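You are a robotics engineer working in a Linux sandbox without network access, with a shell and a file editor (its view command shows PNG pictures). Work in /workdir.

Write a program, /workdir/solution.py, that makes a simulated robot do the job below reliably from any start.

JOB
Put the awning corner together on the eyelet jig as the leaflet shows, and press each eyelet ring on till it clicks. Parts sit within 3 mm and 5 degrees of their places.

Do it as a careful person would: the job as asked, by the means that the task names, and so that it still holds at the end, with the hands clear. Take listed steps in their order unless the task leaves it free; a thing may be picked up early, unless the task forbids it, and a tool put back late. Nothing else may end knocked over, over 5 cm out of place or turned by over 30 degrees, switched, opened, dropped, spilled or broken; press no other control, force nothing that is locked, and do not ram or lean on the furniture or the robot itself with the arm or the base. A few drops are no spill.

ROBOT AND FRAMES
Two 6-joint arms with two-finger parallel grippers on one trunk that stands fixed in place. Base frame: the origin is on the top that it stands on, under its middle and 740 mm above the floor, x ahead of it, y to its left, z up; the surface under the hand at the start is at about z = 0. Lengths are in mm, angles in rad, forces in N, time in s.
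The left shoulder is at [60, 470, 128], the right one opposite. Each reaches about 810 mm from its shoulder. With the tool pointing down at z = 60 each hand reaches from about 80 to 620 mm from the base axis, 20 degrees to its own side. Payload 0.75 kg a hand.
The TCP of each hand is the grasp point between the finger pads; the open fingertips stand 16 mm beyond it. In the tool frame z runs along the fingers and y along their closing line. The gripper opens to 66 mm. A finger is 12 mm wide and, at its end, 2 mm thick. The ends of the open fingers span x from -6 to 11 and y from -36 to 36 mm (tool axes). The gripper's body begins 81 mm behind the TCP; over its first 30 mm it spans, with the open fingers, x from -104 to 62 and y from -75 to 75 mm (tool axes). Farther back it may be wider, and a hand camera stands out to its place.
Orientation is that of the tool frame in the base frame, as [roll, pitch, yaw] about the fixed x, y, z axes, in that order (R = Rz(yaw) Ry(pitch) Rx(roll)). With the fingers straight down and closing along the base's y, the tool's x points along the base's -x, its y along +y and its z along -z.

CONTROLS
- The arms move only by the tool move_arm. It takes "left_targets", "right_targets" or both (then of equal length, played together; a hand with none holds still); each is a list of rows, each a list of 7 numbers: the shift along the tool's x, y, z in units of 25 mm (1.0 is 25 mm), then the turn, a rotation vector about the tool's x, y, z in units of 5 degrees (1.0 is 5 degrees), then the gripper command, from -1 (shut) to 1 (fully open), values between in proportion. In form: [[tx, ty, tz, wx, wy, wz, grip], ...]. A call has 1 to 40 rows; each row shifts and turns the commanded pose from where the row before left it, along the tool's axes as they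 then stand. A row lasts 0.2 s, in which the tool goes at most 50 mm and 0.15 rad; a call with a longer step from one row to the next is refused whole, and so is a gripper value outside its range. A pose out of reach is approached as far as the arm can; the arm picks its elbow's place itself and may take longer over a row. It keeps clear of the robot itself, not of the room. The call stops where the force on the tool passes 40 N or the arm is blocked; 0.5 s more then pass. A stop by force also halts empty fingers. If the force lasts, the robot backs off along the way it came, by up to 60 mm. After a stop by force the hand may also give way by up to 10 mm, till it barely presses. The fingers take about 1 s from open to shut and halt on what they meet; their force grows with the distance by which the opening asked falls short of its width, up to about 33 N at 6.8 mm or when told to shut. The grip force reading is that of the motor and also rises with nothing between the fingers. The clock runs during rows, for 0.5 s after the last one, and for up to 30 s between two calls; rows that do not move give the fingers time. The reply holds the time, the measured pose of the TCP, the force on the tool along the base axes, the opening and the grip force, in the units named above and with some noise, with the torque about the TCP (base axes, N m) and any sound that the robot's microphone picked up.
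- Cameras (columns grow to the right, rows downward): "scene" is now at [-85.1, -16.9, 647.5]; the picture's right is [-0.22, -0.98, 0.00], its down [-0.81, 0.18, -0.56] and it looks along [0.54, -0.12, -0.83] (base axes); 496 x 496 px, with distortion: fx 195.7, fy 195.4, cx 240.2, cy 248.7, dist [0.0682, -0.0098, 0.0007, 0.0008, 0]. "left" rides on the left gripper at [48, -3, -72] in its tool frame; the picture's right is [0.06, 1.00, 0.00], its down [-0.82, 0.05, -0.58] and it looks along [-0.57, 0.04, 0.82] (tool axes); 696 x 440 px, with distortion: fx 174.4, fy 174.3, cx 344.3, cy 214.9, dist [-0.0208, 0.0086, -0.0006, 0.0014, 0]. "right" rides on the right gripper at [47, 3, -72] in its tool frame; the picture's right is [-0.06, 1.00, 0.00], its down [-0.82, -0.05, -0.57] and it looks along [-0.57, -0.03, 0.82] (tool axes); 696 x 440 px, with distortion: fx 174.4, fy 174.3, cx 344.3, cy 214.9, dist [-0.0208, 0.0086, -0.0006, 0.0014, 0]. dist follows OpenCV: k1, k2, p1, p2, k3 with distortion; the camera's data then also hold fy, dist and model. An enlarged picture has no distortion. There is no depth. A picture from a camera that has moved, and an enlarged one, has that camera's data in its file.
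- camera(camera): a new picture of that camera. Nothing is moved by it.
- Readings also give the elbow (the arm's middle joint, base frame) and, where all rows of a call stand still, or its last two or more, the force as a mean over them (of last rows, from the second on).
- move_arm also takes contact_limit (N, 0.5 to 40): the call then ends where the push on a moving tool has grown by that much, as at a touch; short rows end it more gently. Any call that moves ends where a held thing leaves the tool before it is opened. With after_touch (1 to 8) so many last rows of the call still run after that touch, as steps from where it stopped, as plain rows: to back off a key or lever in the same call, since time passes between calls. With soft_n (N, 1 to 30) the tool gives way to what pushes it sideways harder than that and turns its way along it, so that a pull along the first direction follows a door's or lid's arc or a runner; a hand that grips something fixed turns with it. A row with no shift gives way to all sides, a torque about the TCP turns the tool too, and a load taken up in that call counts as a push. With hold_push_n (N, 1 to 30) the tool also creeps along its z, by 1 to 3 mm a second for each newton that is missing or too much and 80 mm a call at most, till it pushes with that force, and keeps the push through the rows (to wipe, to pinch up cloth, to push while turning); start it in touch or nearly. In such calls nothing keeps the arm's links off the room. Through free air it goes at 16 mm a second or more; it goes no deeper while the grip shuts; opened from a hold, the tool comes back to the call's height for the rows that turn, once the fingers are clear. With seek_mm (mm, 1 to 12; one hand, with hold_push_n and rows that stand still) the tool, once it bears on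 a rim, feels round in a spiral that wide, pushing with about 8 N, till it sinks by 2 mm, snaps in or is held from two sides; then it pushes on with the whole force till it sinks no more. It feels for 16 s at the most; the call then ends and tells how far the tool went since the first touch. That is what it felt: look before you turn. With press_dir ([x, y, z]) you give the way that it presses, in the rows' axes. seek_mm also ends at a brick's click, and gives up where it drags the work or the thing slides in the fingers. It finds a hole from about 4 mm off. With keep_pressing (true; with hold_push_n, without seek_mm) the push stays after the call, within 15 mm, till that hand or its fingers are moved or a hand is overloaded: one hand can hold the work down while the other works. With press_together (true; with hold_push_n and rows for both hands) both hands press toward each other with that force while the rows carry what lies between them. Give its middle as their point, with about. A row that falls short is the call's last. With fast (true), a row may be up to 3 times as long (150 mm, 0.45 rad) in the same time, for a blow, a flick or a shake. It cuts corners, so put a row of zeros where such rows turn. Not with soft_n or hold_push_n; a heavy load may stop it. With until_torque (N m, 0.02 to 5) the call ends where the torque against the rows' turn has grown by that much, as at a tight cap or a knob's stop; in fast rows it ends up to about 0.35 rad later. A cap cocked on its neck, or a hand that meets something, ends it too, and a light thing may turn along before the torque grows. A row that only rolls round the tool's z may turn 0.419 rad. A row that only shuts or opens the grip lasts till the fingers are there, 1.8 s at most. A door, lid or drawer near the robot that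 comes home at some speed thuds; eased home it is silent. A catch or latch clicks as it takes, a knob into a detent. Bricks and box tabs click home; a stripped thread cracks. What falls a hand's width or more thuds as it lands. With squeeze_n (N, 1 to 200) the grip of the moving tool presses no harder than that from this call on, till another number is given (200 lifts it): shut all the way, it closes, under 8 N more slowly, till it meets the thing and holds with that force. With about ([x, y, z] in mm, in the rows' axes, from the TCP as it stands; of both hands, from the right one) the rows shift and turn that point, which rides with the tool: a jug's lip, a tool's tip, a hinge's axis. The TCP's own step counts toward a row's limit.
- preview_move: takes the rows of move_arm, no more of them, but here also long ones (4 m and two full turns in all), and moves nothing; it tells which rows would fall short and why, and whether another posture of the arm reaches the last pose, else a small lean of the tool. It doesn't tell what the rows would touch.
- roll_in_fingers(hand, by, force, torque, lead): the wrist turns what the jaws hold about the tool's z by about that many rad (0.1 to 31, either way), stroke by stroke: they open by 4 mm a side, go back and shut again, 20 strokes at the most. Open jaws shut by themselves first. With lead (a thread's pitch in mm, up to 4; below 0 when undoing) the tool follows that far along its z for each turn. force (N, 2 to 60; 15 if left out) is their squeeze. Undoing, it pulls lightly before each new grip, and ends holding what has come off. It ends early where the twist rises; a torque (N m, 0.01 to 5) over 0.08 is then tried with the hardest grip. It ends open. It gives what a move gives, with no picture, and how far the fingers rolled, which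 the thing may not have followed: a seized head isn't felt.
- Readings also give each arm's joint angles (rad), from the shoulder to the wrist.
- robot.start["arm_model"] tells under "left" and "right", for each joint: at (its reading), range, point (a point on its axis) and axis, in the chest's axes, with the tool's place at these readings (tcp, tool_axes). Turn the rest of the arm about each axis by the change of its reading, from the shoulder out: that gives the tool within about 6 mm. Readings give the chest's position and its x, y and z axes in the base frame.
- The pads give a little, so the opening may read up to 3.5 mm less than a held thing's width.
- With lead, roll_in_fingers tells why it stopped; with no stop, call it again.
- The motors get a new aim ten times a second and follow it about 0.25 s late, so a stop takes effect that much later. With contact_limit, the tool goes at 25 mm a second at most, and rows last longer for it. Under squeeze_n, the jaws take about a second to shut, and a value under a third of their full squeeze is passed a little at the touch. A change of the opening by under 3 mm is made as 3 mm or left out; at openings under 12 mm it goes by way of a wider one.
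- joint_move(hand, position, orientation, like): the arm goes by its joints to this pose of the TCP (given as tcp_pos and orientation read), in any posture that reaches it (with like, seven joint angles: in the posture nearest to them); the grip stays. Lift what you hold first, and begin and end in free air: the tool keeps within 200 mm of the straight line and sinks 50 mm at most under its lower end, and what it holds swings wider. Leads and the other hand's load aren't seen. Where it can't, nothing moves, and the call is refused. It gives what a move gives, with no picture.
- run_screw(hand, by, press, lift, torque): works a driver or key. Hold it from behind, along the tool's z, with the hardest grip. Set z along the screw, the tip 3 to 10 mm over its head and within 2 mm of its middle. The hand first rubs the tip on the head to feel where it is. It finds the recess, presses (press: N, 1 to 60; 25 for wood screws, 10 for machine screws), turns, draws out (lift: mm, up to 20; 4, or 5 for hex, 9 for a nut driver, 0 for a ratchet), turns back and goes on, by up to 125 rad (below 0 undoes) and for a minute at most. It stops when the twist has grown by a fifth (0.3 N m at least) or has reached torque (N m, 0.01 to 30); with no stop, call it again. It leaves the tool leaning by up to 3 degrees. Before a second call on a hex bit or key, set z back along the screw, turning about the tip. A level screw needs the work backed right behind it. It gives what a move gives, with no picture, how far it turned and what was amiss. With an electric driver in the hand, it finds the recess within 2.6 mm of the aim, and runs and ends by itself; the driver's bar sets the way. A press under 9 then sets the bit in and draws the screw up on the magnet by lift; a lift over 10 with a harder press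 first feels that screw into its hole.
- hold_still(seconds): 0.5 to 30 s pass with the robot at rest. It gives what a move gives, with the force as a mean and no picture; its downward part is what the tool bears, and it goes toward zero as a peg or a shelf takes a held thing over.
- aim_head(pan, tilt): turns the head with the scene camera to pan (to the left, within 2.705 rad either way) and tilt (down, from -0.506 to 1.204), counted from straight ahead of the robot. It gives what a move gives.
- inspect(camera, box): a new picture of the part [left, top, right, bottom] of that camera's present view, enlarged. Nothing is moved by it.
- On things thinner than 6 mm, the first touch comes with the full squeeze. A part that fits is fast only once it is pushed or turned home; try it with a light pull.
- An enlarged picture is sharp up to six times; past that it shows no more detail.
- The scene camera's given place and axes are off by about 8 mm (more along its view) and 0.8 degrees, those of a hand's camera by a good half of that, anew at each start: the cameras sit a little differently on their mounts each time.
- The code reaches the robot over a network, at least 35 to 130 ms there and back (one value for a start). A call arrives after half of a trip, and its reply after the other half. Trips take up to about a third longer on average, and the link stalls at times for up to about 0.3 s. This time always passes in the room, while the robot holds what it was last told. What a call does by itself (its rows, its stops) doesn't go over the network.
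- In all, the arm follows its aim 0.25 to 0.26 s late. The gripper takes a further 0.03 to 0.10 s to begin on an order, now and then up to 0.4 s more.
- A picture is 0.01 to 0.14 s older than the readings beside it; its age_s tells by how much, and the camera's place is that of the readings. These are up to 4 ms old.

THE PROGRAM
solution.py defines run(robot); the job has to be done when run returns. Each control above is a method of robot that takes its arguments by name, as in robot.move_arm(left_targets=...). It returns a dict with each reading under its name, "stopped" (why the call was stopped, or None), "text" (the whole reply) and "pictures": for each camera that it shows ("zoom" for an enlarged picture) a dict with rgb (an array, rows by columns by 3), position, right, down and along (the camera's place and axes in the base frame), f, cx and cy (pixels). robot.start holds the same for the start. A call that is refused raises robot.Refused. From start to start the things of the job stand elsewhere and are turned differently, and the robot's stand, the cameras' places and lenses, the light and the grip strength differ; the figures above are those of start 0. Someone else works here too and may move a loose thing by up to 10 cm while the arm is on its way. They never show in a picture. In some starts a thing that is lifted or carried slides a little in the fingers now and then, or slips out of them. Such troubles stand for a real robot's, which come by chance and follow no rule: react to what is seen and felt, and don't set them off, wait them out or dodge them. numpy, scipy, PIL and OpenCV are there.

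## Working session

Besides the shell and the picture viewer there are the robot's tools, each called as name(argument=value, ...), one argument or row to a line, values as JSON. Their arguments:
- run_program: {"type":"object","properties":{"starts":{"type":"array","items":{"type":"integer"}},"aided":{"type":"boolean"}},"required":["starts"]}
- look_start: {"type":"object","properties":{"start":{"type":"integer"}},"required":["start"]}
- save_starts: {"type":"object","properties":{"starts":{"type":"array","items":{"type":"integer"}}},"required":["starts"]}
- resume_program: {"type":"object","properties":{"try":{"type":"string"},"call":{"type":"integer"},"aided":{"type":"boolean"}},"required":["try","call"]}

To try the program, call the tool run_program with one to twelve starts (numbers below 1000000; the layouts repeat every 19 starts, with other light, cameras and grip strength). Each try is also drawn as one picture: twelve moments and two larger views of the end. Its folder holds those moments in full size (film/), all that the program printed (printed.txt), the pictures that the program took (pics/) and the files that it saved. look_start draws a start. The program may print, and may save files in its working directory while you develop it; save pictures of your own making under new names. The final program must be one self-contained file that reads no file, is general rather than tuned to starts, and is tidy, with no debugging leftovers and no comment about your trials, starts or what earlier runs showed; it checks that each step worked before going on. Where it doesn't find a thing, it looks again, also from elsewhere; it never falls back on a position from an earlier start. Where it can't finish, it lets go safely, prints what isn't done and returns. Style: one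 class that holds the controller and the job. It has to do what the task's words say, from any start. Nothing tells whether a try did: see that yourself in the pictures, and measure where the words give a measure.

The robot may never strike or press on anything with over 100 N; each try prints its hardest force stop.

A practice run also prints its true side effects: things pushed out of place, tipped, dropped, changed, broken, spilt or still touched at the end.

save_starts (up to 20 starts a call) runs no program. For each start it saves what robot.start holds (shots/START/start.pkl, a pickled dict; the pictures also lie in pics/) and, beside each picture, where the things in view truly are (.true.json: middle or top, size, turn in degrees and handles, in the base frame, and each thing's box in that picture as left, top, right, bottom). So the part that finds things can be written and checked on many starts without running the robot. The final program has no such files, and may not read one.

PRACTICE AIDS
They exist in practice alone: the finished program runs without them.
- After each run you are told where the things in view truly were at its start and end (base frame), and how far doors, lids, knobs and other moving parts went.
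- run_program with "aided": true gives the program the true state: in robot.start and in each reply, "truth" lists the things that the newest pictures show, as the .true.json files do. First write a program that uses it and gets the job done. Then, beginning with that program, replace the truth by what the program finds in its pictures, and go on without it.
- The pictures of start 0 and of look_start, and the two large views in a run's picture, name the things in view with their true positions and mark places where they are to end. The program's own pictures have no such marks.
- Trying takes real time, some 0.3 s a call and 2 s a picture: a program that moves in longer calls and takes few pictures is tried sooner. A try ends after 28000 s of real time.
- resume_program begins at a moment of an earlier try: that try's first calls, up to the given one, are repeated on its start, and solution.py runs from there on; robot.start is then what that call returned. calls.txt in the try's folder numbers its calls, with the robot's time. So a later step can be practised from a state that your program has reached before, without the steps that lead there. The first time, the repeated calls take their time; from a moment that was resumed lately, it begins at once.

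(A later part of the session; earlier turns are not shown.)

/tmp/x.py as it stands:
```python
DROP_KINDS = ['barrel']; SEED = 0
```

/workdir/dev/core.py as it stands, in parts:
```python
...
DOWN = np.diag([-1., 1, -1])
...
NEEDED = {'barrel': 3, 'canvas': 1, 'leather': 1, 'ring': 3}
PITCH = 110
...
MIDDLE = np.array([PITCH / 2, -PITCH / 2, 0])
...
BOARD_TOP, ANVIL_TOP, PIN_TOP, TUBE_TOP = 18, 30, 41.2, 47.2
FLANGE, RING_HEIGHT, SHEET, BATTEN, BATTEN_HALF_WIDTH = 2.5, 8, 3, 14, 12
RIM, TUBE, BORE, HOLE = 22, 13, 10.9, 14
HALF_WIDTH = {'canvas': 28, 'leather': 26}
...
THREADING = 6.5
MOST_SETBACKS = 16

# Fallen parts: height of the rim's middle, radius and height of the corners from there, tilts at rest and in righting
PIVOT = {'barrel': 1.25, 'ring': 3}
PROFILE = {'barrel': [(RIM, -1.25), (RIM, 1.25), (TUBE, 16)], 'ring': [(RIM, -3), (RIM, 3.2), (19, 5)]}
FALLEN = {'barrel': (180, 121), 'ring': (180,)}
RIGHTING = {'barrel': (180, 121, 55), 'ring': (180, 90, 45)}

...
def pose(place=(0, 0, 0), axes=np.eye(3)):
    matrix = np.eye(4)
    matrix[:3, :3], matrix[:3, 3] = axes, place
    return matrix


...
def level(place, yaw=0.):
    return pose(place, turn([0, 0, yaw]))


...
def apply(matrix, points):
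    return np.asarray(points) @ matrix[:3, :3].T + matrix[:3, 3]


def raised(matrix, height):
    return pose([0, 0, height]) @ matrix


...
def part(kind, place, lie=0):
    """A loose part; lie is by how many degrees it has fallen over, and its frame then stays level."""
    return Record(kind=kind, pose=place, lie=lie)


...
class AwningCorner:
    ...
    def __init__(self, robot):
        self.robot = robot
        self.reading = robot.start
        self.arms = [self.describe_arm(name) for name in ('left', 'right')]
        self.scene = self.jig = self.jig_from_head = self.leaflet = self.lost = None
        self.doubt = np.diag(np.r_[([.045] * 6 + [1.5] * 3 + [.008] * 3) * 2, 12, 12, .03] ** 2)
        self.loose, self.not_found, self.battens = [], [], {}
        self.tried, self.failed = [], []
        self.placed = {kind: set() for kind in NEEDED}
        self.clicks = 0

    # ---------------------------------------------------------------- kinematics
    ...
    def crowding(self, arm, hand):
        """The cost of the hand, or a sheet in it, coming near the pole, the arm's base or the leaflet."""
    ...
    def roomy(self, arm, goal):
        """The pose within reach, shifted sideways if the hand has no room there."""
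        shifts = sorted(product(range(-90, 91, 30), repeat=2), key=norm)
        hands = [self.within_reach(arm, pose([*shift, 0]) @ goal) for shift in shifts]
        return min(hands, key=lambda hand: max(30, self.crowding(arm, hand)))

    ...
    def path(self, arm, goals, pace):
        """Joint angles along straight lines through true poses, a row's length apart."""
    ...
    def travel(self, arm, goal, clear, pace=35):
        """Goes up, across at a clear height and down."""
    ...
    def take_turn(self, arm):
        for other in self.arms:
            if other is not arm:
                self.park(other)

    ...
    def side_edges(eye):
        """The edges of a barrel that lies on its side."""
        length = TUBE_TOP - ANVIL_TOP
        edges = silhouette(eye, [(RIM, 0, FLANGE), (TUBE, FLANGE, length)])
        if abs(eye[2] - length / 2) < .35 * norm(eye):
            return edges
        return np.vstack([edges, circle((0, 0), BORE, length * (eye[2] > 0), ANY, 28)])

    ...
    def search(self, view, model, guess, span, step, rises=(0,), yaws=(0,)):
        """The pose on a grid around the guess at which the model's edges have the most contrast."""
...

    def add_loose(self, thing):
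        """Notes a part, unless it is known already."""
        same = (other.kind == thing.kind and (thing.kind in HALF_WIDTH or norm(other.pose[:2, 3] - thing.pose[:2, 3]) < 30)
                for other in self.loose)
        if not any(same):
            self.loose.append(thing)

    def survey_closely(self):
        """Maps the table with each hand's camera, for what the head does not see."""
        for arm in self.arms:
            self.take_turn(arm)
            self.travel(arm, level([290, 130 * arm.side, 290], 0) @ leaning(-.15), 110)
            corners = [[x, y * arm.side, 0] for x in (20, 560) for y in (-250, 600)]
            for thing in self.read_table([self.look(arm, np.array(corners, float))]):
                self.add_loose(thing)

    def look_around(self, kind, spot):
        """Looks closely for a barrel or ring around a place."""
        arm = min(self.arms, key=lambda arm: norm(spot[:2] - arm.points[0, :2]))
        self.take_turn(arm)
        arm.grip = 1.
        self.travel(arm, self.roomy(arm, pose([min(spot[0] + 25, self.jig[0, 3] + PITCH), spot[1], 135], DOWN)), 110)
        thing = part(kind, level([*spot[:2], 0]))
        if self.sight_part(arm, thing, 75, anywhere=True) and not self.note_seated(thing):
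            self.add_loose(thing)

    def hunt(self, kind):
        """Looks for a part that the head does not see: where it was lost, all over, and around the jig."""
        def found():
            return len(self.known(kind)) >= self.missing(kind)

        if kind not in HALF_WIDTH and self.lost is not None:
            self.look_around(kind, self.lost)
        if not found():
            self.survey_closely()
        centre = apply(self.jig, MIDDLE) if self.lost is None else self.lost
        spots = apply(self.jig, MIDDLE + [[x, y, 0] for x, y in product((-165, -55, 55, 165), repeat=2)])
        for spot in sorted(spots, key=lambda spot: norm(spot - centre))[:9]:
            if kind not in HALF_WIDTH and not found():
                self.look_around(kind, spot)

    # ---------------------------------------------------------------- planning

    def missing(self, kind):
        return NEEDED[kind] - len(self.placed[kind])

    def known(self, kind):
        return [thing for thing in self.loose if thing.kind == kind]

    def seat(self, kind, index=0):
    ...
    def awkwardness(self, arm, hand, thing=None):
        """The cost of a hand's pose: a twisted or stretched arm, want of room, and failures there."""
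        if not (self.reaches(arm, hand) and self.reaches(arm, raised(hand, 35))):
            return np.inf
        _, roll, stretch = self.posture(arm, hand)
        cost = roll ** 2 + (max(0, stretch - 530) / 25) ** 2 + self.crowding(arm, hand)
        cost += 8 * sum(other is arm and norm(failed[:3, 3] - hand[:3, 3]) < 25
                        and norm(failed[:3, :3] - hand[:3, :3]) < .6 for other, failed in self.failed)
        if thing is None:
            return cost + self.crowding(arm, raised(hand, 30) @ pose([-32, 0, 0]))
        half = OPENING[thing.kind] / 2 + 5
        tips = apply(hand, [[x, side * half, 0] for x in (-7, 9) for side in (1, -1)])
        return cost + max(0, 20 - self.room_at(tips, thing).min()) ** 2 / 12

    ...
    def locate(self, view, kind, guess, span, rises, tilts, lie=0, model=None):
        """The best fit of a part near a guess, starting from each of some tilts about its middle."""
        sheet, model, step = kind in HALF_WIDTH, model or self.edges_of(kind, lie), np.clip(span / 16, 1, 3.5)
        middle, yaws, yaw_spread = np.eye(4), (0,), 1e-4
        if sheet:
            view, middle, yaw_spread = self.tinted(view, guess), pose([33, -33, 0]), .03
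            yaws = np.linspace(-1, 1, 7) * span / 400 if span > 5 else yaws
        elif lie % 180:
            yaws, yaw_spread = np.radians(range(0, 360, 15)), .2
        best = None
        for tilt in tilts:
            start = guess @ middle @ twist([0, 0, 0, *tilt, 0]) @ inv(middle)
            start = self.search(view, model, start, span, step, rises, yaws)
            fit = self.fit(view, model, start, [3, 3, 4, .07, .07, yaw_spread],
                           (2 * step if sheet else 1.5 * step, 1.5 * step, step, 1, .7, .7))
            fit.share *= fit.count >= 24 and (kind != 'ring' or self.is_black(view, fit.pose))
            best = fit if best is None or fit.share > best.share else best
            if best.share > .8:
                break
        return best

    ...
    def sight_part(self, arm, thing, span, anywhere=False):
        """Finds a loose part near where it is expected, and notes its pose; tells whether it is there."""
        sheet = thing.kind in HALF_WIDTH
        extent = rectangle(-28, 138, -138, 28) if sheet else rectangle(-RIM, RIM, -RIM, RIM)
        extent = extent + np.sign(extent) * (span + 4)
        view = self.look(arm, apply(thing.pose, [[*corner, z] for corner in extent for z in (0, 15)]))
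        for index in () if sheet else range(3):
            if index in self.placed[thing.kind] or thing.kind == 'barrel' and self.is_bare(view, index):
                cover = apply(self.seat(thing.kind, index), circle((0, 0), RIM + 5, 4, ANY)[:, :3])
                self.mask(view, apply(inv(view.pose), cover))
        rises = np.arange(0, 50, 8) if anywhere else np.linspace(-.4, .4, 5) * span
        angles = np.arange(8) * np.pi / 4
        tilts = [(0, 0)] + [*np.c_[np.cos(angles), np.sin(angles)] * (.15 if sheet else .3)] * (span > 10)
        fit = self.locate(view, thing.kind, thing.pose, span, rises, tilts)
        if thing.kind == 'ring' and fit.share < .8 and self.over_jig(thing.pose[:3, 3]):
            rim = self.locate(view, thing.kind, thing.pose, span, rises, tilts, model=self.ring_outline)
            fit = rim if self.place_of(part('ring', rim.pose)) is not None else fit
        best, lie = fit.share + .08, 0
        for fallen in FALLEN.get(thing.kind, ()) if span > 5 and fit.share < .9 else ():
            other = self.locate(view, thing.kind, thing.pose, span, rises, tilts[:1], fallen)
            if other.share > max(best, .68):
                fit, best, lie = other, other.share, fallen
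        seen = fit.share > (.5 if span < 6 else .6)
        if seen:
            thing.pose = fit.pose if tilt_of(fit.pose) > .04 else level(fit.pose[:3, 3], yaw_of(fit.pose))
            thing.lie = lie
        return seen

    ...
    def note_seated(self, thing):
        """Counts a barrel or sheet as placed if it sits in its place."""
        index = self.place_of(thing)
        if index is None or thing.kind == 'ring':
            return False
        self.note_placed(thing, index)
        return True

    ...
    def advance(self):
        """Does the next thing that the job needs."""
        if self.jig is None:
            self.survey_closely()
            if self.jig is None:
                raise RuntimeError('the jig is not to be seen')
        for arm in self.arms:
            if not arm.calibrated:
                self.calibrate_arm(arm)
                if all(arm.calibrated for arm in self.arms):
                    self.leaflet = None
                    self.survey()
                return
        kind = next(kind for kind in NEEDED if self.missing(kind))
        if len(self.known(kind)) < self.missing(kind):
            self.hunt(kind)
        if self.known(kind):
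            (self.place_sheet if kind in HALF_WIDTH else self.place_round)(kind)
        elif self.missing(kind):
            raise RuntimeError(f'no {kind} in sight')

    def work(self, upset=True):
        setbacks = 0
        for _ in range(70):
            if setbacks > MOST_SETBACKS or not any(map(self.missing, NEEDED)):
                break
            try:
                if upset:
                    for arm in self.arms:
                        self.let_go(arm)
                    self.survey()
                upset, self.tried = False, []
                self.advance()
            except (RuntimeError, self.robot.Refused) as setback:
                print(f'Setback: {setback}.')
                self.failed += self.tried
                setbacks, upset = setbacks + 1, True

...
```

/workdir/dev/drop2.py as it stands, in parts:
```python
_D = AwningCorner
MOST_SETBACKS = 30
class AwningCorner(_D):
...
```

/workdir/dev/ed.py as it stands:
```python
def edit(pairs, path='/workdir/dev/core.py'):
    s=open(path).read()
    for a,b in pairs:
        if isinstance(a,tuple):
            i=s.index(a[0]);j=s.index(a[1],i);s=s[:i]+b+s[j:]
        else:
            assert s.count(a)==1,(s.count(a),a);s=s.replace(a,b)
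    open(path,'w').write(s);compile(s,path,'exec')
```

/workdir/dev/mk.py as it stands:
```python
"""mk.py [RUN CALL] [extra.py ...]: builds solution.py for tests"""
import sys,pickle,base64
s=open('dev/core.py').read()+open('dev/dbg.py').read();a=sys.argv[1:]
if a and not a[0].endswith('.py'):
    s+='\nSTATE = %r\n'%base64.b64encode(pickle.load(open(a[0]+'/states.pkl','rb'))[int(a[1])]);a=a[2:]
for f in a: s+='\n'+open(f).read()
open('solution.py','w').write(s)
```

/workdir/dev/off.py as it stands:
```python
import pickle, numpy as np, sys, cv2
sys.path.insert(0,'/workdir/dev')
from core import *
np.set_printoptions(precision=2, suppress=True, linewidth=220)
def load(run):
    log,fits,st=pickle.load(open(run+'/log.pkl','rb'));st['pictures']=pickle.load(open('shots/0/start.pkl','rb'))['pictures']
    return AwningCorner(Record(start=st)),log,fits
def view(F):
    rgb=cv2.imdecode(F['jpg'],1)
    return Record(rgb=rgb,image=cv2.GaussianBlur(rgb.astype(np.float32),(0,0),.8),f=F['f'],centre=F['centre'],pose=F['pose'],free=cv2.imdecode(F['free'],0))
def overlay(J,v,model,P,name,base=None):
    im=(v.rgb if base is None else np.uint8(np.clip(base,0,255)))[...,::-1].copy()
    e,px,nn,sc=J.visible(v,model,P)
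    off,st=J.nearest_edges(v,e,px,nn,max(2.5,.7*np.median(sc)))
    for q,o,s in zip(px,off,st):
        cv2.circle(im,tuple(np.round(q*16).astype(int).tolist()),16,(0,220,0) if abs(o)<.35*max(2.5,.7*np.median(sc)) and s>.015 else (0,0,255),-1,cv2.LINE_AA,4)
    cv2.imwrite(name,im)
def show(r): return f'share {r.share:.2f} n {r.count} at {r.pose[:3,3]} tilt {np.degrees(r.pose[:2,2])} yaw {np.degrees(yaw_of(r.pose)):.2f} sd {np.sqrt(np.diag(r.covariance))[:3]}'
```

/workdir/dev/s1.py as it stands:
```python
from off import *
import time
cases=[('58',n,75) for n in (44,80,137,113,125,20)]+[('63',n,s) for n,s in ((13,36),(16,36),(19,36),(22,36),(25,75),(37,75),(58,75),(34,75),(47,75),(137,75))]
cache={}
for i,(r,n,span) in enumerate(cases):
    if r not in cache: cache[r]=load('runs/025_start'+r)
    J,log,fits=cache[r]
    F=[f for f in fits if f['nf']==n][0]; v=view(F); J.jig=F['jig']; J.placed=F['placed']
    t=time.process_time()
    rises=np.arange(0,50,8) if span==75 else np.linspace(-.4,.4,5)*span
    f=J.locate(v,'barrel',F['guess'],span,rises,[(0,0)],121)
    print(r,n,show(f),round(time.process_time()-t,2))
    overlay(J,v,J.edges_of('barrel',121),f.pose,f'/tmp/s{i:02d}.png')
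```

View /workdir/dev/a.png

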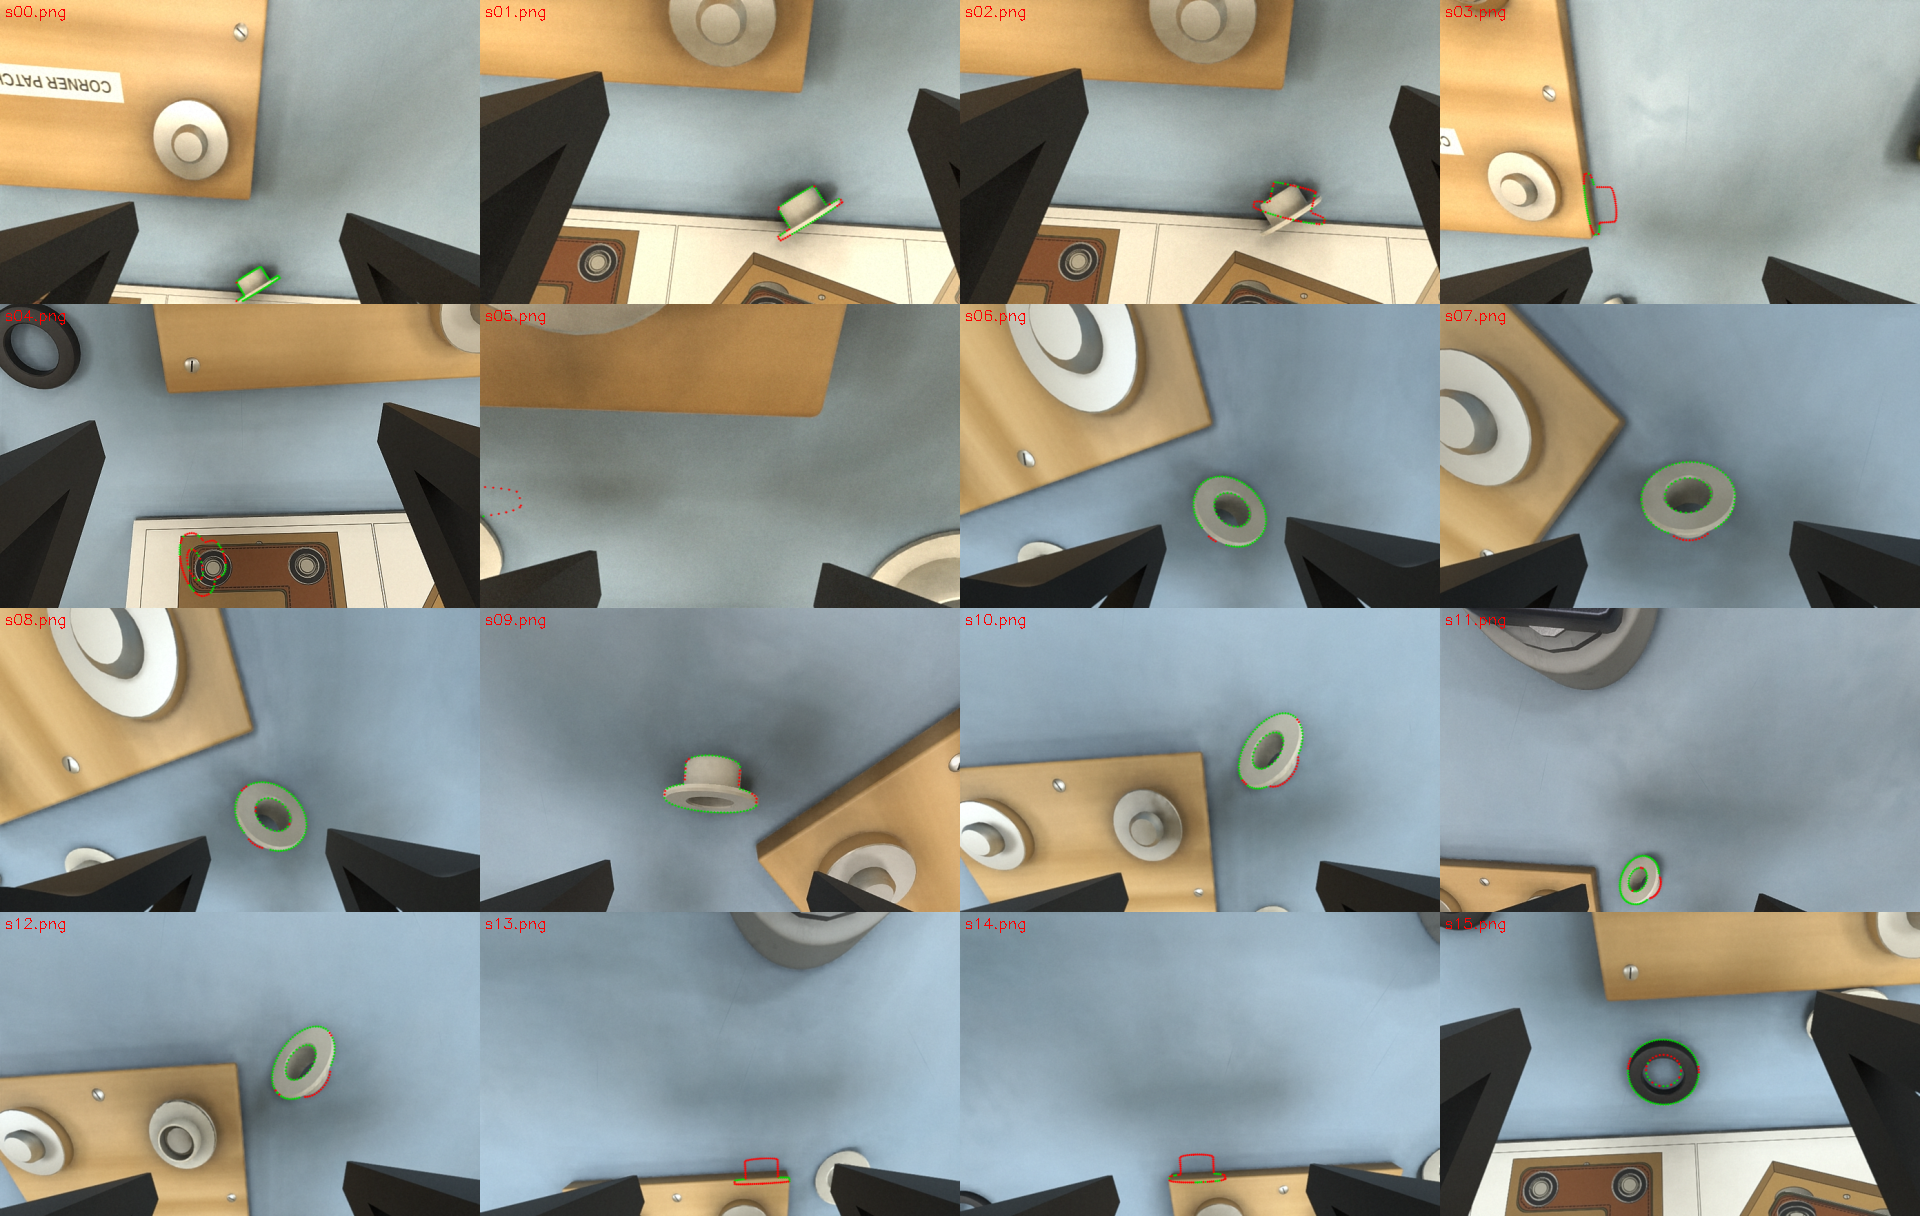

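```bash
cd /workdir; grep -ho "crowd [0-9.]*" runs/02[26]_*/trace.txt | awk '{print int($2/5)*5}' | sort -n | uniq -c; cat > /tmp/e2.py <<'EOF'
import sys; sys.path.insert(0,'/workdir/dev')
from ed import edit
edit([
("MOST_SETBACKS = 16\n","MOST_SETBACKS, MOST_HUNTS = 16, 3\n"),
("(RIM, 1.25), (TUBE, 16)]","(RIM, 1.25), (12, 16)]"),
("FALLEN = {'barrel': (180, 121)","FALLEN = {'barrel': (180, 124)"),
("RIGHTING = {'barrel': (180, 121, 55)","RIGHTING = {'barrel': (180, 124, 55)"),
("(TUBE, FLANGE, length)])","(TUBE, FLANGE, length - .7)])"),
("        self.clicks = 0\n","        self.clicks = self.vain_hunts = 0\n"),
("if other.share > max(best, .68):","if other.share > max(best, .68) and other.pose[2, 3] > -10:"),
(("    def look_around(self, kind, spot):","    # ---------------------------------------------------------------- planning"),
'''    def look_around(self, kind, spot):
        """Looks closely for a barrel or ring around a place, each hunt from another side."""
        arm = min(self.arms, key=lambda arm: norm(spot[:2] - arm.points[0, :2]))
        self.take_turn(arm)
        arm.grip = 1.
        yaw = (0, -.7, .5)[self.vain_hunts % 3] * arm.side
        hand = level([min(spot[0] + 25, self.jig[0, 3] + PITCH), spot[1], 135], yaw) @ pose(axes=DOWN)
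        self.travel(arm, self.roomy(arm, hand), 110)
        thing = part(kind, level([*spot[:2], 0]))
        if self.sight_part(arm, thing, 75, anywhere=True) and not self.note_seated(thing) and self.add_loose(thing):
            self.lost = thing.pose[:3, 3]

    def hunt(self, kind):
        """Looks for a part that the head does not see: where it was lost, all over, and around the jig."""
        def found():
            return len(self.known(kind)) >= self.missing(kind)

        if kind not in HALF_WIDTH and self.lost is not None:
            self.look_around(kind, self.lost)
        if not found():
            self.survey_closely()
        centre = apply(self.jig, MIDDLE) if self.lost is None else self.lost
        spots = apply(self.jig, MIDDLE + [[x, y, 0] for x, y in product((-165, -55, 55, 165), repeat=2)])
        for spot in sorted(spots, key=lambda spot: norm(spot - centre))[:9 + 4 * self.vain_hunts]:
            if kind not in HALF_WIDTH and not found():
                self.look_around(kind, spot)
        self.vain_hunts = 0 if found() else self.vain_hunts + 1

'''),
(("    def add_loose(self, thing):","    def survey_closely(self):"),
'''    def add_loose(self, thing):
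        """Notes a part, unless it is known already; tells whether it is new."""
        new = all(thing.kind not in HALF_WIDTH and norm(other.pose[:2, 3] - thing.pose[:2, 3]) > 30
                  for other in self.known(thing.kind))
        if new:
            self.loose.append(thing)
        return new

'''),
("""        if len(self.known(kind)) < self.missing(kind):
            self.hunt(kind)
""","""        if len(self.known(kind)) < (1 if self.vain_hunts else self.missing(kind)):
            self.hunt(kind)
"""),
("if setbacks > MOST_SETBACKS or not any(map(self.missing, NEEDED)):","if setbacks > MOST_SETBACKS or self.vain_hunts >= MOST_HUNTS or not any(map(self.missing, NEEDED)):"),
("""        cost = roll ** 2 + (max(0, stretch - 530) / 25) ** 2 + self.crowding(arm, hand)
""","""        crowding = self.crowding(arm, hand)
        cost = roll ** 2 + (max(0, stretch - 530) / 25) ** 2 + (crowding if crowding < 70 else np.inf)
"""),
])
EOF
python3 /tmp/e2.py; sed -i 's/,121)/,124)/g' dev/s1.py; python3 dev/s1.py; sed -i 's/^MOST_SETBACKS = 30/MOST_SETBACKS = 14/' dev/drop2.py; echo "DROP_KINDS=['barrel']; SEED=0" > /tmp/x.py; python3 dev/mk.py /tmp/x.py dev/drop2.py
```

```text
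    184 0
     10 5
      5 10
      3 15
      2 20
      1 25
58 44 share 0.54 n 41 at [475.09  48.25  29.36] tilt [-6.47 -1.97] yaw 1.83 sd [1.15 1.08 1.41] 3.13
58 80 share 0.82 n 61 at [489.18  54.22   5.07] tilt [ 2.04 -2.59] yaw 44.82 sd [0.91 1.41 1.33] 3.19
58 137 share 0.60 n 45 at [491.53  53.72   4.4 ] tilt [-2.55 -0.17] yaw 41.89 sd [0.97 0.93 1.32] 3.27
58 113 share 0.00 n 10 at [457.    69.98  47.38] tilt [-0.69  1.77] yaw -72.93 sd [1.32 1.74 2.54] 3.46
58 125 share 0.34 n 35 at [ 535.52 -148.24   -2.26] tilt [0.95 2.54] yaw -106.95 sd [0.2  1.66 1.29] 3.17
58 20 share 0.00 n 0 at [420.57 -47.86  17.04] tilt [0. 0.] yaw 0.00 sd [3. 3. 4.] 3.32
numpy/_core/fromnumeric.py:3860: RuntimeWarning: Mean of empty slice.
  return _methods._mean(a, axis=axis, dtype=dtype,
numpy/_core/_methods.py:144: RuntimeWarning: invalid value encountered in scalar divide
  ret = ret.dtype.type(ret / rcount)
Traceback (most recent call last):
  File "/workdir/dev/s1.py", line 13, in <module>
    overlay(J,v,J.edges_of('barrel',124),f.pose,f'/tmp/s{i:02d}.png')
    ~~~~~~~^^^^^^^^^^^^^^^^^^^^^^^^^^^^^^^^^^^^^^^^^^^^^^^^^^^^^^^^^^
  File "/workdir/dev/off.py", line 14, in overlay
    off,st=J.nearest_edges(v,e,px,nn,max(2.5,.7*np.median(sc)))
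           ~~~~~~~~~~~~~~~^^^^^^^^^^^^^^^^^^^^^^^^^^^^^^^^^^^^^
  File "/workdir/dev/core.py", line 719, in nearest_edges
    profile = sum(sample(view.image, across + along * side) for side in (-1.5, 0, 1.5)) / 3
              ~~~^^^^^^^^^^^^^^^^^^^^^^^^^^^^^^^^^^^^^^^^^^^^^^^^^^^^^^^^^^^^^^^^^^^^^^
  File "/workdir/dev/core.py", line 719, in <genexpr>
    profile = sum(sample(view.image, across + along * side) for side in (-1.5, 0, 1.5)) / 3
                  ~~~~~~^^^^^^^^^^^^^^^^^^^^^^^^^^^^^^^^^^^
  File "/workdir/dev/core.py", line 134, in sample
    return np.concatenate([cv2.remap(image, block, None, cv2.INTER_LINEAR, borderMode=cv2.BORDER_REPLICATE)
                           ~~~~~~~~~^^^^^^^^^^^^^^^^^^^^^^^^^^^^^^^^^^^^^^^^^^^^^^^^^^^^^^^^^^^^^^^^^^^^^^^
cv2.error: OpenCV(4.12.0) /io/opencv/modules/imgproc/src/imgwarp.cpp:1703: error: (-215:Assertion failed) !_map1.empty() in function 'remap'
```

```bash
cd /workdir; cat > /tmp/e3.py <<'EOF'
import sys; sys.path.insert(0,'/workdir/dev')
from ed import edit
edit([
("""            start = self.search(view, model, start, span, step, rises, yaws)
            fit = self.fit(view, model, start, [3, 3, 4""","""            start = self.search(view, model, start, span, step, rises, yaws)
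            if lie % 180:
                start = self.search(view, model, raised(start, -start[2, 3]), 24, 2, (0, BOARD_TOP), yaws)
            fit = self.fit(view, model, start, [3, 3, 4"""),
])
edit([("    off,st=J.nearest_edges","    if not len(e): cv2.imwrite(name,im); return\n    off,st=J.nearest_edges")],'/workdir/dev/off.py')
EOF
python3 /tmp/e3.py; python3 dev/s1.py
```

```text
58 44 share 0.94 n 67 at [491.62  53.7    3.72] tilt [-0.13 -0.27] yaw 42.45 sd [0.89 1.23 1.34] 3.56
58 80 share 0.88 n 65 at [492.25  53.73   2.38] tilt [-0.24  0.29] yaw 42.20 sd [0.82 1.36 1.18] 3.74
58 137 share 0.79 n 59 at [493.22  55.46   3.83] tilt [-4.6  -4.41] yaw 45.25 sd [0.87 1.17 1.12] 3.74
58 113 share 0.00 n 0 at [479.55  59.39  18.  ] tilt [0. 0.] yaw -120.00 sd [3. 3. 4.] 3.83
58 125 share 0.37 n 38 at [ 532.   -146.41   -0.52] tilt [-1.42  0.02] yaw -117.05 sd [0.39 1.42 0.98] 3.42
58 20 share 0.00 n 0 at [420.57 -47.86   0.  ] tilt [0. 0.] yaw 0.00 sd [3. 3. 4.] 3.28
63 13 share 0.99 n 97 at [172.15  33.34   0.56] tilt [ 0.21 -0.22] yaw -133.68 sd [0.1  0.68 0.45] 1.83
63 16 share 0.88 n 91 at [172.53  33.31   0.06] tilt [0.54 0.28] yaw -133.64 sd [0.09 0.67 0.46] 1.83
63 19 share 0.91 n 90 at [172.54  32.95   0.39] tilt [-0.52  0.53] yaw -132.95 sd [0.1  0.74 0.49] 1.84
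63 22 share 0.89 n 65 at [170.26  33.13  -0.94] tilt [ 0.92 -0.55] yaw -134.79 sd [0.2  0.92 0.59] 1.92
63 25 share 0.82 n 84 at [171.98  32.94  -2.84] tilt [0.97 0.75] yaw -133.87 sd [0.09 0.81 0.76] 4.3
63 37 share 0.83 n 86 at [173.31  33.45  -4.06] tilt [1.01 0.11] yaw -134.47 sd [0.22 1.02 1.04] 4.37
63 58 share 0.84 n 87 at [171.88  33.16  -2.87] tilt [1.58 0.17] yaw -134.53 sd [0.1  0.8  0.75] 4.33
63 34 share 0.43 n 32 at [163.48 -34.03   1.79] tilt [ 6.82 -0.03] yaw -0.69 sd [1.36 1.19 3.26] 4.36
63 47 share 0.00 n 16 at [ 175.71 -173.5    20.06] tilt [-1.95 -1.15] yaw 41.75 sd [1.12 1.25 2.93] 4.17
63 137 share 0.81 n 91 at [ 408.37 -174.32  -13.42] tilt [-0.45  0.99] yaw 173.96 sd [0.37 0.7  0.75] 4.0
```

```bash
cd /workdir; python3 dev/mk.py /tmp/x.py dev/drop2.py
```

```text
(no output)
```

run_program(
  starts=[58,63,64,65],
)

```text
start 58: the program ran to its end; ended at 371 s after 203 calls; force stops 0; side effects: none; picture: runs/027_start58/film.png
truly, at the start (base frame, mm): canvas corner patch middle [255.0, 259.0, 16.0], turned -92.0 degrees; leather wear strip middle [489.0, -355.0, 16.0], turned -99.0 degrees; eyelet barrel middle [460.0, -60.0, 9.0], turned 17.0 degrees; eyelet barrel middle [327.0, 96.0, 9.0], turned -59.0 degrees; eyelet barrel middle [436.0, 27.0, 9.0], turned -164.0 degrees; eyelet ring middle [114.0, -33.0, 4.0], turned 27.0 degrees; eyelet ring middle [326.0, -363.0, 4.0], turned -45.0 degrees; eyelet ring middle [388.0, -212.0, 4.0], turned -173.0 degrees; batten rest middle [491.0, -357.0, 7.0], turned -99.0 degrees; batten rest middle [256.0, 257.0, 7.0], turned -92.0 degrees; leaflet middle [607.0, 24.0, 133.0], turned -91.0 degrees
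truly, at the end (base frame, mm): canvas corner patch middle [255.0, 259.0, 16.0], turned -92.0 degrees; leather wear strip middle [489.0, -355.0, 16.0], turned -99.0 degrees; eyelet barrel middle [262.0, -105.0, 39.0], turned 33.0 degrees; eyelet barrel middle [262.0, 5.0, 39.0], turned -89.0 degrees; eyelet barrel middle [372.0, 5.0, 39.0], turned -44.0 degrees; eyelet ring middle [114.0, -33.0, 4.0], turned 27.0 degrees; eyelet ring middle [326.0, -363.0, 4.0], turned -45.0 degrees; eyelet ring middle [388.0, -212.0, 4.0], turned -173.0 degrees; batten rest middle [256.0, 257.0, 7.0], turned -92.0 degrees; batten rest middle [491.0, -357.0, 7.0], turned -99.0 degrees
[37] Setback: DROP barrel [29.  7.].
[43] hunt barrel
[82] Setback: DROP barrel [131.  -0.].
[113] set upright barrel 180
[117] Setback: the barrel is not where it was.
[123] set upright barrel 180
[175] Setback: DROP barrel [  18. -131.].
[203] The awning corner is together.
[203] cpu 37

start 63: the program ran to its end; ended at 237 s after 143 calls; force stops 0; side effects: none; picture: runs/027_start63/film.png
truly, at the start (base frame, mm): canvas corner patch middle [364.0, 257.0, 16.0], turned -75.0 degrees; leather wear strip middle [421.0, -434.0, 16.0], turned -107.0 degrees; eyelet barrel middle [404.0, 12.0, 9.0], turned -20.0 degrees; eyelet barrel middle [314.0, 46.0, 9.0], turned 85.0 degrees; eyelet barrel middle [80.0, 188.0, 9.0], turned 3.0 degrees; eyelet ring middle [201.0, -386.0, 4.0], turned 21.0 degrees; eyelet ring middle [415.0, -169.0, 4.0], turned 162.0 degrees; eyelet ring middle [303.0, -264.0, 4.0], turned 151.0 degrees; batten rest middle [366.0, 256.0, 7.0], turned -75.0 degrees; leaflet middle [561.0, -100.0, 133.0], turned -90.0 degrees; batten rest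 middle [422.0, -436.0, 7.0], turned -107.0 degrees
truly, at the end (base frame, mm): canvas corner patch middle [364.0, 257.0, 16.0], turned -75.0 degrees; leather wear strip middle [421.0, -434.0, 16.0], turned -107.0 degrees; eyelet barrel middle [322.0, -45.0, 39.0], turned -125.0 degrees; eyelet barrel middle [212.0, -45.0, 39.0], turned 36.0 degrees; eyelet barrel middle [212.0, -155.0, 39.0], turned 22.0 degrees; eyelet ring middle [201.0, -386.0, 4.0], turned 21.0 degrees; eyelet ring middle [415.0, -169.0, 4.0], turned 162.0 degrees; eyelet ring middle [303.0, -264.0, 4.0], turned 151.0 degrees; batten rest middle [422.0, -436.0, 7.0], turned -107.0 degrees; batten rest middle [366.0, 256.0, 7.0], turned -75.0 degrees
[37] Setback: DROP barrel [-30.  48.].
[76] Setback: DROP barrel [ 16. -78.].
[82] hunt barrel
[115] Setback: DROP barrel [125.  -2.].
[143] The awning corner is together.
[143] cpu 16

start 64: the program ran to its end; ended at 403 s after 222 calls; force stops 0; side effects: none; picture: runs/027_start64/film.png
truly, at the start (base frame, mm): canvas corner patch middle [313.0, 301.0, 16.0], turned -69.0 degrees; leather wear strip middle [384.0, -345.0, 16.0], turned -89.0 degrees; eyelet barrel middle [445.0, -96.0, 9.0], turned 149.0 degrees; eyelet barrel middle [358.0, 107.0, 9.0], turned -82.0 degrees; eyelet barrel middle [89.0, -24.0, 9.0], turned -84.0 degrees; eyelet ring middle [455.0, -172.0, 4.0], turned 170.0 degrees; eyelet ring middle [335.0, -202.0, 4.0], turned -99.0 degrees; eyelet ring middle [169.0, -295.0, 4.0], turned 170.0 degrees; batten rest middle [386.0, -347.0, 7.0], turned -89.0 degrees; leaflet middle [609.0, -116.0, 133.0], turned -92.0 degrees; batten rest middle [315.0, 300.0, 7.0], turned -69.0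 degrees
truly, at the end (base frame, mm): canvas corner patch middle [313.0, 301.0, 16.0], turned -69.0 degrees; leather wear strip middle [384.0, -345.0, 16.0], turned -89.0 degrees; eyelet barrel middle [372.0, 4.0, 39.0], turned 119.0 degrees; eyelet barrel middle [262.0, 5.0, 39.0], turned 154.0 degrees; eyelet barrel middle [262.0, -105.0, 39.0], turned -15.0 degrees; eyelet ring middle [455.0, -172.0, 4.0], turned 170.0 degrees; eyelet ring middle [335.0, -202.0, 4.0], turned -99.0 degrees; eyelet ring middle [169.0, -295.0, 4.0], turned 170.0 degrees; batten rest middle [315.0, 300.0, 7.0], turned -69.0 degrees; batten rest middle [386.0, -347.0, 7.0], turned -89.0 degrees
[37] Setback: DROP barrel [38. 12.].
[43] hunt barrel
[78] Setback: DROP barrel [156. -54.].
[106] set upright barrel 180
[137] Setback: the ring is not in the fingers.
[146] set upright barrel 124
[191] Setback: DROP barrel [-13. -80.].
[197] hunt barrel
[222] The awning corner is together.
[222] cpu 42

start 65: the program ran to its end; ended at 289 s after 167 calls; force stops 0; side effects: none; picture: runs/027_start65/film.png
truly, at the start (base frame, mm): canvas corner patch middle [233.0, 238.0, 16.0], turned -108.0 degrees; leather wear strip middle [365.0, -442.0, 16.0], turned -126.0 degrees; eyelet barrel middle [136.0, -24.0, 9.0], turned 159.0 degrees; eyelet barrel middle [242.0, 91.0, 9.0], turned 8.0 degrees; eyelet barrel middle [400.0, 90.0, 9.0], turned -133.0 degrees; eyelet ring middle [408.0, -126.0, 4.0], turned 66.0 degrees; eyelet ring middle [420.0, -24.0, 4.0], turned 102.0 degrees; eyelet ring middle [105.0, -287.0, 4.0], turned 157.0 degrees; leaflet middle [561.0, -100.0, 133.0], turned -90.0 degrees; batten rest middle [234.0, 236.0, 7.0], turned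 -108.0 degrees; batten rest middle [366.0, -444.0, 7.0], turned -126.0 degrees
truly, at the end (base frame, mm): canvas corner patch middle [233.0, 238.0, 16.0], turned -108.0 degrees; leather wear strip middle [365.0, -442.0, 16.0], turned -126.0 degrees; eyelet barrel middle [212.0, -45.0, 39.0], turned 100.0 degrees; eyelet barrel middle [212.0, -155.0, 39.0], turned -20.0 degrees; eyelet barrel middle [322.0, -45.0, 39.0], turned 94.0 degrees; eyelet ring middle [408.0, -126.0, 4.0], turned 66.0 degrees; eyelet ring middle [420.0, -24.0, 4.0], turned 102.0 degrees; eyelet ring middle [105.0, -287.0, 4.0], turned 157.0 degrees; batten rest middle [366.0, -444.0, 7.0], turned -126.0 degrees; batten rest middle [234.0, 236.0, 7.0], turned -108.0 degrees
[37] Setback: DROP barrel [12. -6.].
[43] hunt barrel
[75] Setback: DROP barrel [-59.  19.].
[115] Setback: DROP barrel [139.  35.].
[123] Setback: the barrel is not where it was.
[128] Setback: the barrel is not where it was.
[131] hunt barrel
[167] The awning corner is together.
[167] cpu 33
```

```bash
cd /workdir; echo "DROP_KINDS=['ring']; SEED=0" > /tmp/x.py; python3 dev/mk.py /tmp/x.py dev/drop2.py
```

```text
(no output)
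```

run_program(
  starts=[68,69,71,72,73,76],
)

```text
start 68: the program ran to its end; ended at 434 s after 274 calls; force stops 0; side effects: none; picture: runs/028_start68/film.png
truly, at the start (base frame, mm): canvas corner patch middle [370.0, 267.0, 16.0], turned -76.0 degrees; leather wear strip middle [387.0, -376.0, 16.0], turned -75.0 degrees; eyelet barrel middle [130.0, 41.0, 9.0], turned -48.0 degrees; eyelet barrel middle [428.0, 94.0, 9.0], turned 42.0 degrees; eyelet barrel middle [339.0, 125.0, 9.0], turned 6.0 degrees; eyelet ring middle [273.0, -221.0, 4.0], turned -114.0 degrees; eyelet ring middle [171.0, -65.0, 4.0], turned -159.0 degrees; eyelet ring middle [478.0, -214.0, 4.0], turned -103.0 degrees; batten rest middle [371.0, 266.0, 7.0], turned -76.0 degrees; leaflet middle [590.0, 75.0, 133.0], turned -88.0 degrees; batten rest middle [389.0, -377.0, 7.0], turned -75.0 degrees
truly, at the end (base frame, mm): canvas corner patch middle [317.0, -49.0, 34.0], turned -90.0 degrees; leather wear strip middle [317.0, -50.0, 37.0], turned -90.0 degrees; eyelet barrel middle [262.0, -105.0, 39.0], turned -46.0 degrees; eyelet barrel middle [372.0, 5.0, 39.0], turned -12.0 degrees; eyelet barrel middle [262.0, 5.0, 39.0], turned -14.0 degrees; eyelet ring middle [262.0, -105.0, 43.0], turned -76.0 degrees; eyelet ring middle [262.0, 5.0, 43.0], turned -168.0 degrees; eyelet ring middle [372.0, 5.0, 43.0], turned -125.0 degrees; batten rest middle [388.0, -377.0, 7.0], turned -75.0 degrees; batten rest middle [371.0, 266.0, 7.0], turned -76.0 degrees
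[142] Setback: DROP ring [  15. -145.].
[185] Setback: DROP ring [-29. -10.].
[223] Setback: the fingers do not get down beside the ring.
[237] Setback: DROP ring [122. -28.].
[243] hunt ring
[274] The awning corner is together.
[274] cpu 24

start 69: the program ran to its end; ended at 976 s after 498 calls; force stops 0; side effects: none; picture: runs/028_start69/film.png
truly, at the start (base frame, mm): canvas corner patch middle [349.0, 213.0, 16.0], turned -92.0 degrees; leather wear strip middle [269.0, -456.0, 16.0], turned -87.0 degrees; eyelet barrel middle [389.0, 58.0, 9.0], turned -51.0 degrees; eyelet barrel middle [204.0, 153.0, 9.0], turned 140.0 degrees; eyelet barrel middle [410.0, -26.0, 9.0], turned -178.0 degrees; eyelet ring middle [138.0, -263.0, 4.0], turned 105.0 degrees; eyelet ring middle [401.0, -113.0, 4.0], turned -41.0 degrees; eyelet ring middle [298.0, -268.0, 4.0], turned 93.0 degrees; batten rest middle [350.0, 211.0, 7.0], turned -92.0 degrees; leaflet middle [549.0, -152.0, 133.0], turned -90.0 degrees; batten rest middle [271.0, -457.0, 7.0], turned -87.0 degrees
truly, at the end (base frame, mm): canvas corner patch middle [267.0, -100.0, 34.0], turned -90.0 degrees; leather wear strip middle [266.0, -100.0, 37.0], turned -90.0 degrees; eyelet barrel middle [322.0, -45.0, 39.0], turned -111.0 degrees; eyelet barrel middle [211.0, -45.0, 39.0], turned 129.0 degrees; eyelet barrel middle [212.0, -155.0, 39.0], turned -124.0 degrees; eyelet ring middle [162.0, -215.0, 22.0], turned 146.0 degrees; eyelet ring middle [322.0, -45.0, 43.0], turned 12.0 degrees; eyelet ring middle [211.0, -45.0, 43.0], turned 173.0 degrees; batten rest middle [270.0, -458.0, 7.0], turned -87.0 degrees; batten rest middle [350.0, 212.0, 7.0], turned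 -92.0 degrees
[158] Setback: DROP ring [  33. -116.].
[164] hunt ring
[206] Setback: DROP ring [ -40. -156.].
[212] hunt ring
[222] Setback: the ring is not where it was.
[225] hunt ring
[235] Setback: the ring is not where it was.
[238] hunt ring
[289] press from above
[299] hunt ring
[327] Setback: a ring is out of reach.
[330] hunt ring
[358] Setback: no ring in sight.
[361] hunt ring
[371] Setback: a ring is out of reach.
[374] hunt ring
[404] Setback: no ring in sight.
[407] hunt ring
[447] Setback: no ring in sight.
[450] hunt ring
[497] Setback: no ring in sight.
[498] Not fitted: 1 ring.
[498] cpu 195

start 71: the program ran to its end; ended at 712 s after 355 calls; force stops 0; side effects: none; picture: runs/028_start71/film.png
truly, at the start (base frame, mm): canvas corner patch middle [274.0, 315.0, 16.0], turned -109.0 degrees; leather wear strip middle [259.0, -354.0, 16.0], turned -54.0 degrees; eyelet barrel middle [138.0, 141.0, 9.0], turned -175.0 degrees; eyelet barrel middle [259.0, 129.0, 9.0], turned -164.0 degrees; eyelet barrel middle [3.0, 152.0, 9.0], turned 6.0 degrees; eyelet ring middle [366.0, -46.0, 4.0], turned -16.0 degrees; eyelet ring middle [337.0, 121.0, 4.0], turned 69.0 degrees; eyelet ring middle [311.0, -187.0, 4.0], turned 36.0 degrees; batten rest middle [261.0, -354.0, 7.0], turned -54.0 degrees; batten rest middle [275.0, 313.0, 7.0], turned -109.0 degrees
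truly, at the end (base frame, mm): canvas corner patch middle [217.0, 0.0, 34.0], turned -90.0 degrees; leather wear strip middle [216.0, -1.0, 37.0], turned -90.0 degrees; eyelet barrel middle [162.0, 55.0, 39.0], turned -176.0 degrees; eyelet barrel middle [272.0, 55.0, 39.0], turned -139.0 degrees; eyelet barrel middle [162.0, -56.0, 39.0], turned 112.0 degrees; eyelet ring middle [272.0, 55.0, 43.0], turned 50.0 degrees; eyelet ring middle [306.0, 28.0, 40.0], turned 50.0 degrees; eyelet ring middle [162.0, -56.0, 43.0], turned 144.0 degrees; batten rest middle [261.0, -355.0, 7.0], turned -54.0 degrees; batten rest middle [275.0, 313.0, 7.0], turned -109.0 degrees
[146] Setback: DROP ring [  29. -103.].
[152] hunt ring
[190] Setback: DROP ring [129. -16.].
[196] hunt ring
[256] hunt ring
[300] Setback: no ring in sight.
[303] hunt ring
[354] Setback: no ring in sight.
[355] Not fitted: 1 ring.
[355] cpu 107

start 72: the program ran to its end; ended at 444 s after 284 calls; force stops 0; side effects: none; picture: runs/028_start72/film.png
truly, at the start (base frame, mm): canvas corner patch middle [381.0, 203.0, 16.0], turned -78.0 degrees; leather wear strip middle [435.0, -411.0, 16.0], turned -93.0 degrees; eyelet barrel middle [240.0, 123.0, 9.0], turned 100.0 degrees; eyelet barrel middle [155.0, -57.0, 9.0], turned -81.0 degrees; eyelet barrel middle [336.0, 47.0, 9.0], turned -101.0 degrees; eyelet ring middle [456.0, -277.0, 4.0], turned 78.0 degrees; eyelet ring middle [192.0, -285.0, 4.0], turned 25.0 degrees; eyelet ring middle [469.0, -170.0, 4.0], turned 15.0 degrees; batten rest middle [382.0, 202.0, 7.0], turned -78.0 degrees; leaflet middle [611.0, -100.0, 133.0], turned -90.0 degrees; batten rest middle [436.0, -413.0, 7.0], turned -93.0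 degrees
truly, at the end (base frame, mm): canvas corner patch middle [315.0, -101.0, 34.0], turned -90.0 degrees; leather wear strip middle [315.0, -101.0, 37.0], turned -90.0 degrees; eyelet barrel middle [261.0, -45.0, 39.0], turned 92.0 degrees; eyelet barrel middle [262.0, -155.0, 39.0], turned -107.0 degrees; eyelet barrel middle [372.0, -45.0, 39.0], turned -111.0 degrees; eyelet ring middle [261.0, -45.0, 43.0], turned -110.0 degrees; eyelet ring middle [262.0, -155.0, 43.0], turned 50.0 degrees; eyelet ring middle [372.0, -45.0, 43.0], turned 73.0 degrees; batten rest middle [436.0, -413.0, 7.0], turned -93.0 degrees; batten rest middle [383.0, 203.0, 7.0], turned -78.0 degrees
[50] Setback: the barrel is not where it was.
[155] Setback: DROP ring [ -29. -166.].
[203] Setback: DROP ring [ 23. -12.].
[209] hunt ring
[245] Setback: DROP ring [165. -57.].
[251] hunt ring
[284] The awning corner is together.
[284] cpu 26

start 73: the program ran to its end; ended at 519 s after 319 calls; force stops 0; side effects: none; picture: runs/028_start73/film.png
truly, at the start (base frame, mm): canvas corner patch middle [236.0, 259.0, 16.0], turned -108.0 degrees; leather wear strip middle [312.0, -445.0, 16.0], turned -84.0 degrees; eyelet barrel middle [413.0, -235.0, 9.0], turned 168.0 degrees; eyelet barrel middle [382.0, 93.0, 9.0], turned 151.0 degrees; eyelet barrel middle [244.0, 79.0, 9.0], turned -34.0 degrees; eyelet ring middle [416.0, -116.0, 4.0], turned -40.0 degrees; eyelet ring middle [24.0, -169.0, 4.0], turned -72.0 degrees; eyelet ring middle [340.0, -261.0, 4.0], turned -177.0 degrees; leaflet middle [561.0, -100.0, 133.0], turned -90.0 degrees; batten rest middle [314.0, -446.0, 7.0], turned -84.0 degrees; batten rest middle [237.0, 257.0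, 7.0], turned -108.0 degrees
truly, at the end (base frame, mm): canvas corner patch middle [266.0, -101.0, 34.0], turned -90.0 degrees; leather wear strip middle [266.0, -101.0, 37.0], turned -90.0 degrees; eyelet barrel middle [212.0, -155.0, 39.0], turned -133.0 degrees; eyelet barrel middle [322.0, -45.0, 39.0], turned 170.0 degrees; eyelet barrel middle [212.0, -45.0, 39.0], turned -47.0 degrees; eyelet ring middle [322.0, -45.0, 43.0], turned -115.0 degrees; eyelet ring middle [212.0, -45.0, 43.0], turned -69.0 degrees; eyelet ring middle [212.0, -155.0, 43.0], turned -99.0 degrees; batten rest middle [313.0, -447.0, 7.0], turned -84.0 degrees; batten rest middle [237.0, 258.0, 7.0], turned -108.0 degrees
[151] Setback: DROP ring [  74. -150.].
[157] hunt ring
[195] Setback: DROP ring [-20.  -3.].
[203] set upright ring 180
[287] Setback: DROP ring [174. -41.].
[319] The awning corner is together.
[319] cpu 23

start 76: the program ran to its end; ended at 802 s after 414 calls; force stops 0; side effects: none; picture: runs/028_start76/film.png
truly, at the start (base frame, mm): canvas corner patch middle [412.0, 246.0, 16.0], turned -100.0 degrees; leather wear strip middle [358.0, -451.0, 16.0], turned -113.0 degrees; eyelet barrel middle [187.0, 42.0, 9.0], turned -84.0 degrees; eyelet barrel middle [442.0, -221.0, 9.0], turned -40.0 degrees; eyelet barrel middle [150.0, 110.0, 9.0], turned 86.0 degrees; eyelet ring middle [315.0, -279.0, 4.0], turned 66.0 degrees; eyelet ring middle [434.0, 103.0, 4.0], turned -65.0 degrees; eyelet ring middle [155.0, -297.0, 4.0], turned 30.0 degrees; batten rest middle [413.0, 244.0, 7.0], turned -100.0 degrees; leaflet middle [611.0, -100.0, 133.0], turned -90.0 degrees; batten rest middle [359.0, -453.0, 7.0], turned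 -113.0 degrees
truly, at the end (base frame, mm): canvas corner patch middle [318.0, -100.0, 34.0], turned -90.0 degrees; leather wear strip middle [318.0, -100.0, 37.0], turned -90.0 degrees; eyelet barrel middle [262.0, -154.0, 39.0], turned -115.0 degrees; eyelet barrel middle [373.0, -45.0, 39.0], turned -149.0 degrees; eyelet barrel middle [263.0, -45.0, 39.0], turned 88.0 degrees; eyelet ring middle [262.0, -154.0, 43.0], turned -78.0 degrees; eyelet ring middle [396.0, -22.0, 36.0], turned -49.0 degrees; eyelet ring middle [263.0, -45.0, 43.0], turned 120.0 degrees; batten rest middle [358.0, -453.0, 7.0], turned -113.0 degrees; batten rest middle [413.0, 245.0, 7.0], turned -100.0 degrees
[30] Setback: the barrel is not where it was.
[153] Setback: DROP ring [  35. -153.].
[161] set upright ring 180
[237] Setback: DROP ring [ -40. -104.].
[279] Setback: DROP ring [127.  22.].
[285] hunt ring
[317] Setback: no ring in sight.
[320] hunt ring
[362] Setback: no ring in sight.
[365] hunt ring
[413] Setback: no ring in sight.
[414] Not fitted: 1 ring.
[414] cpu 117
```

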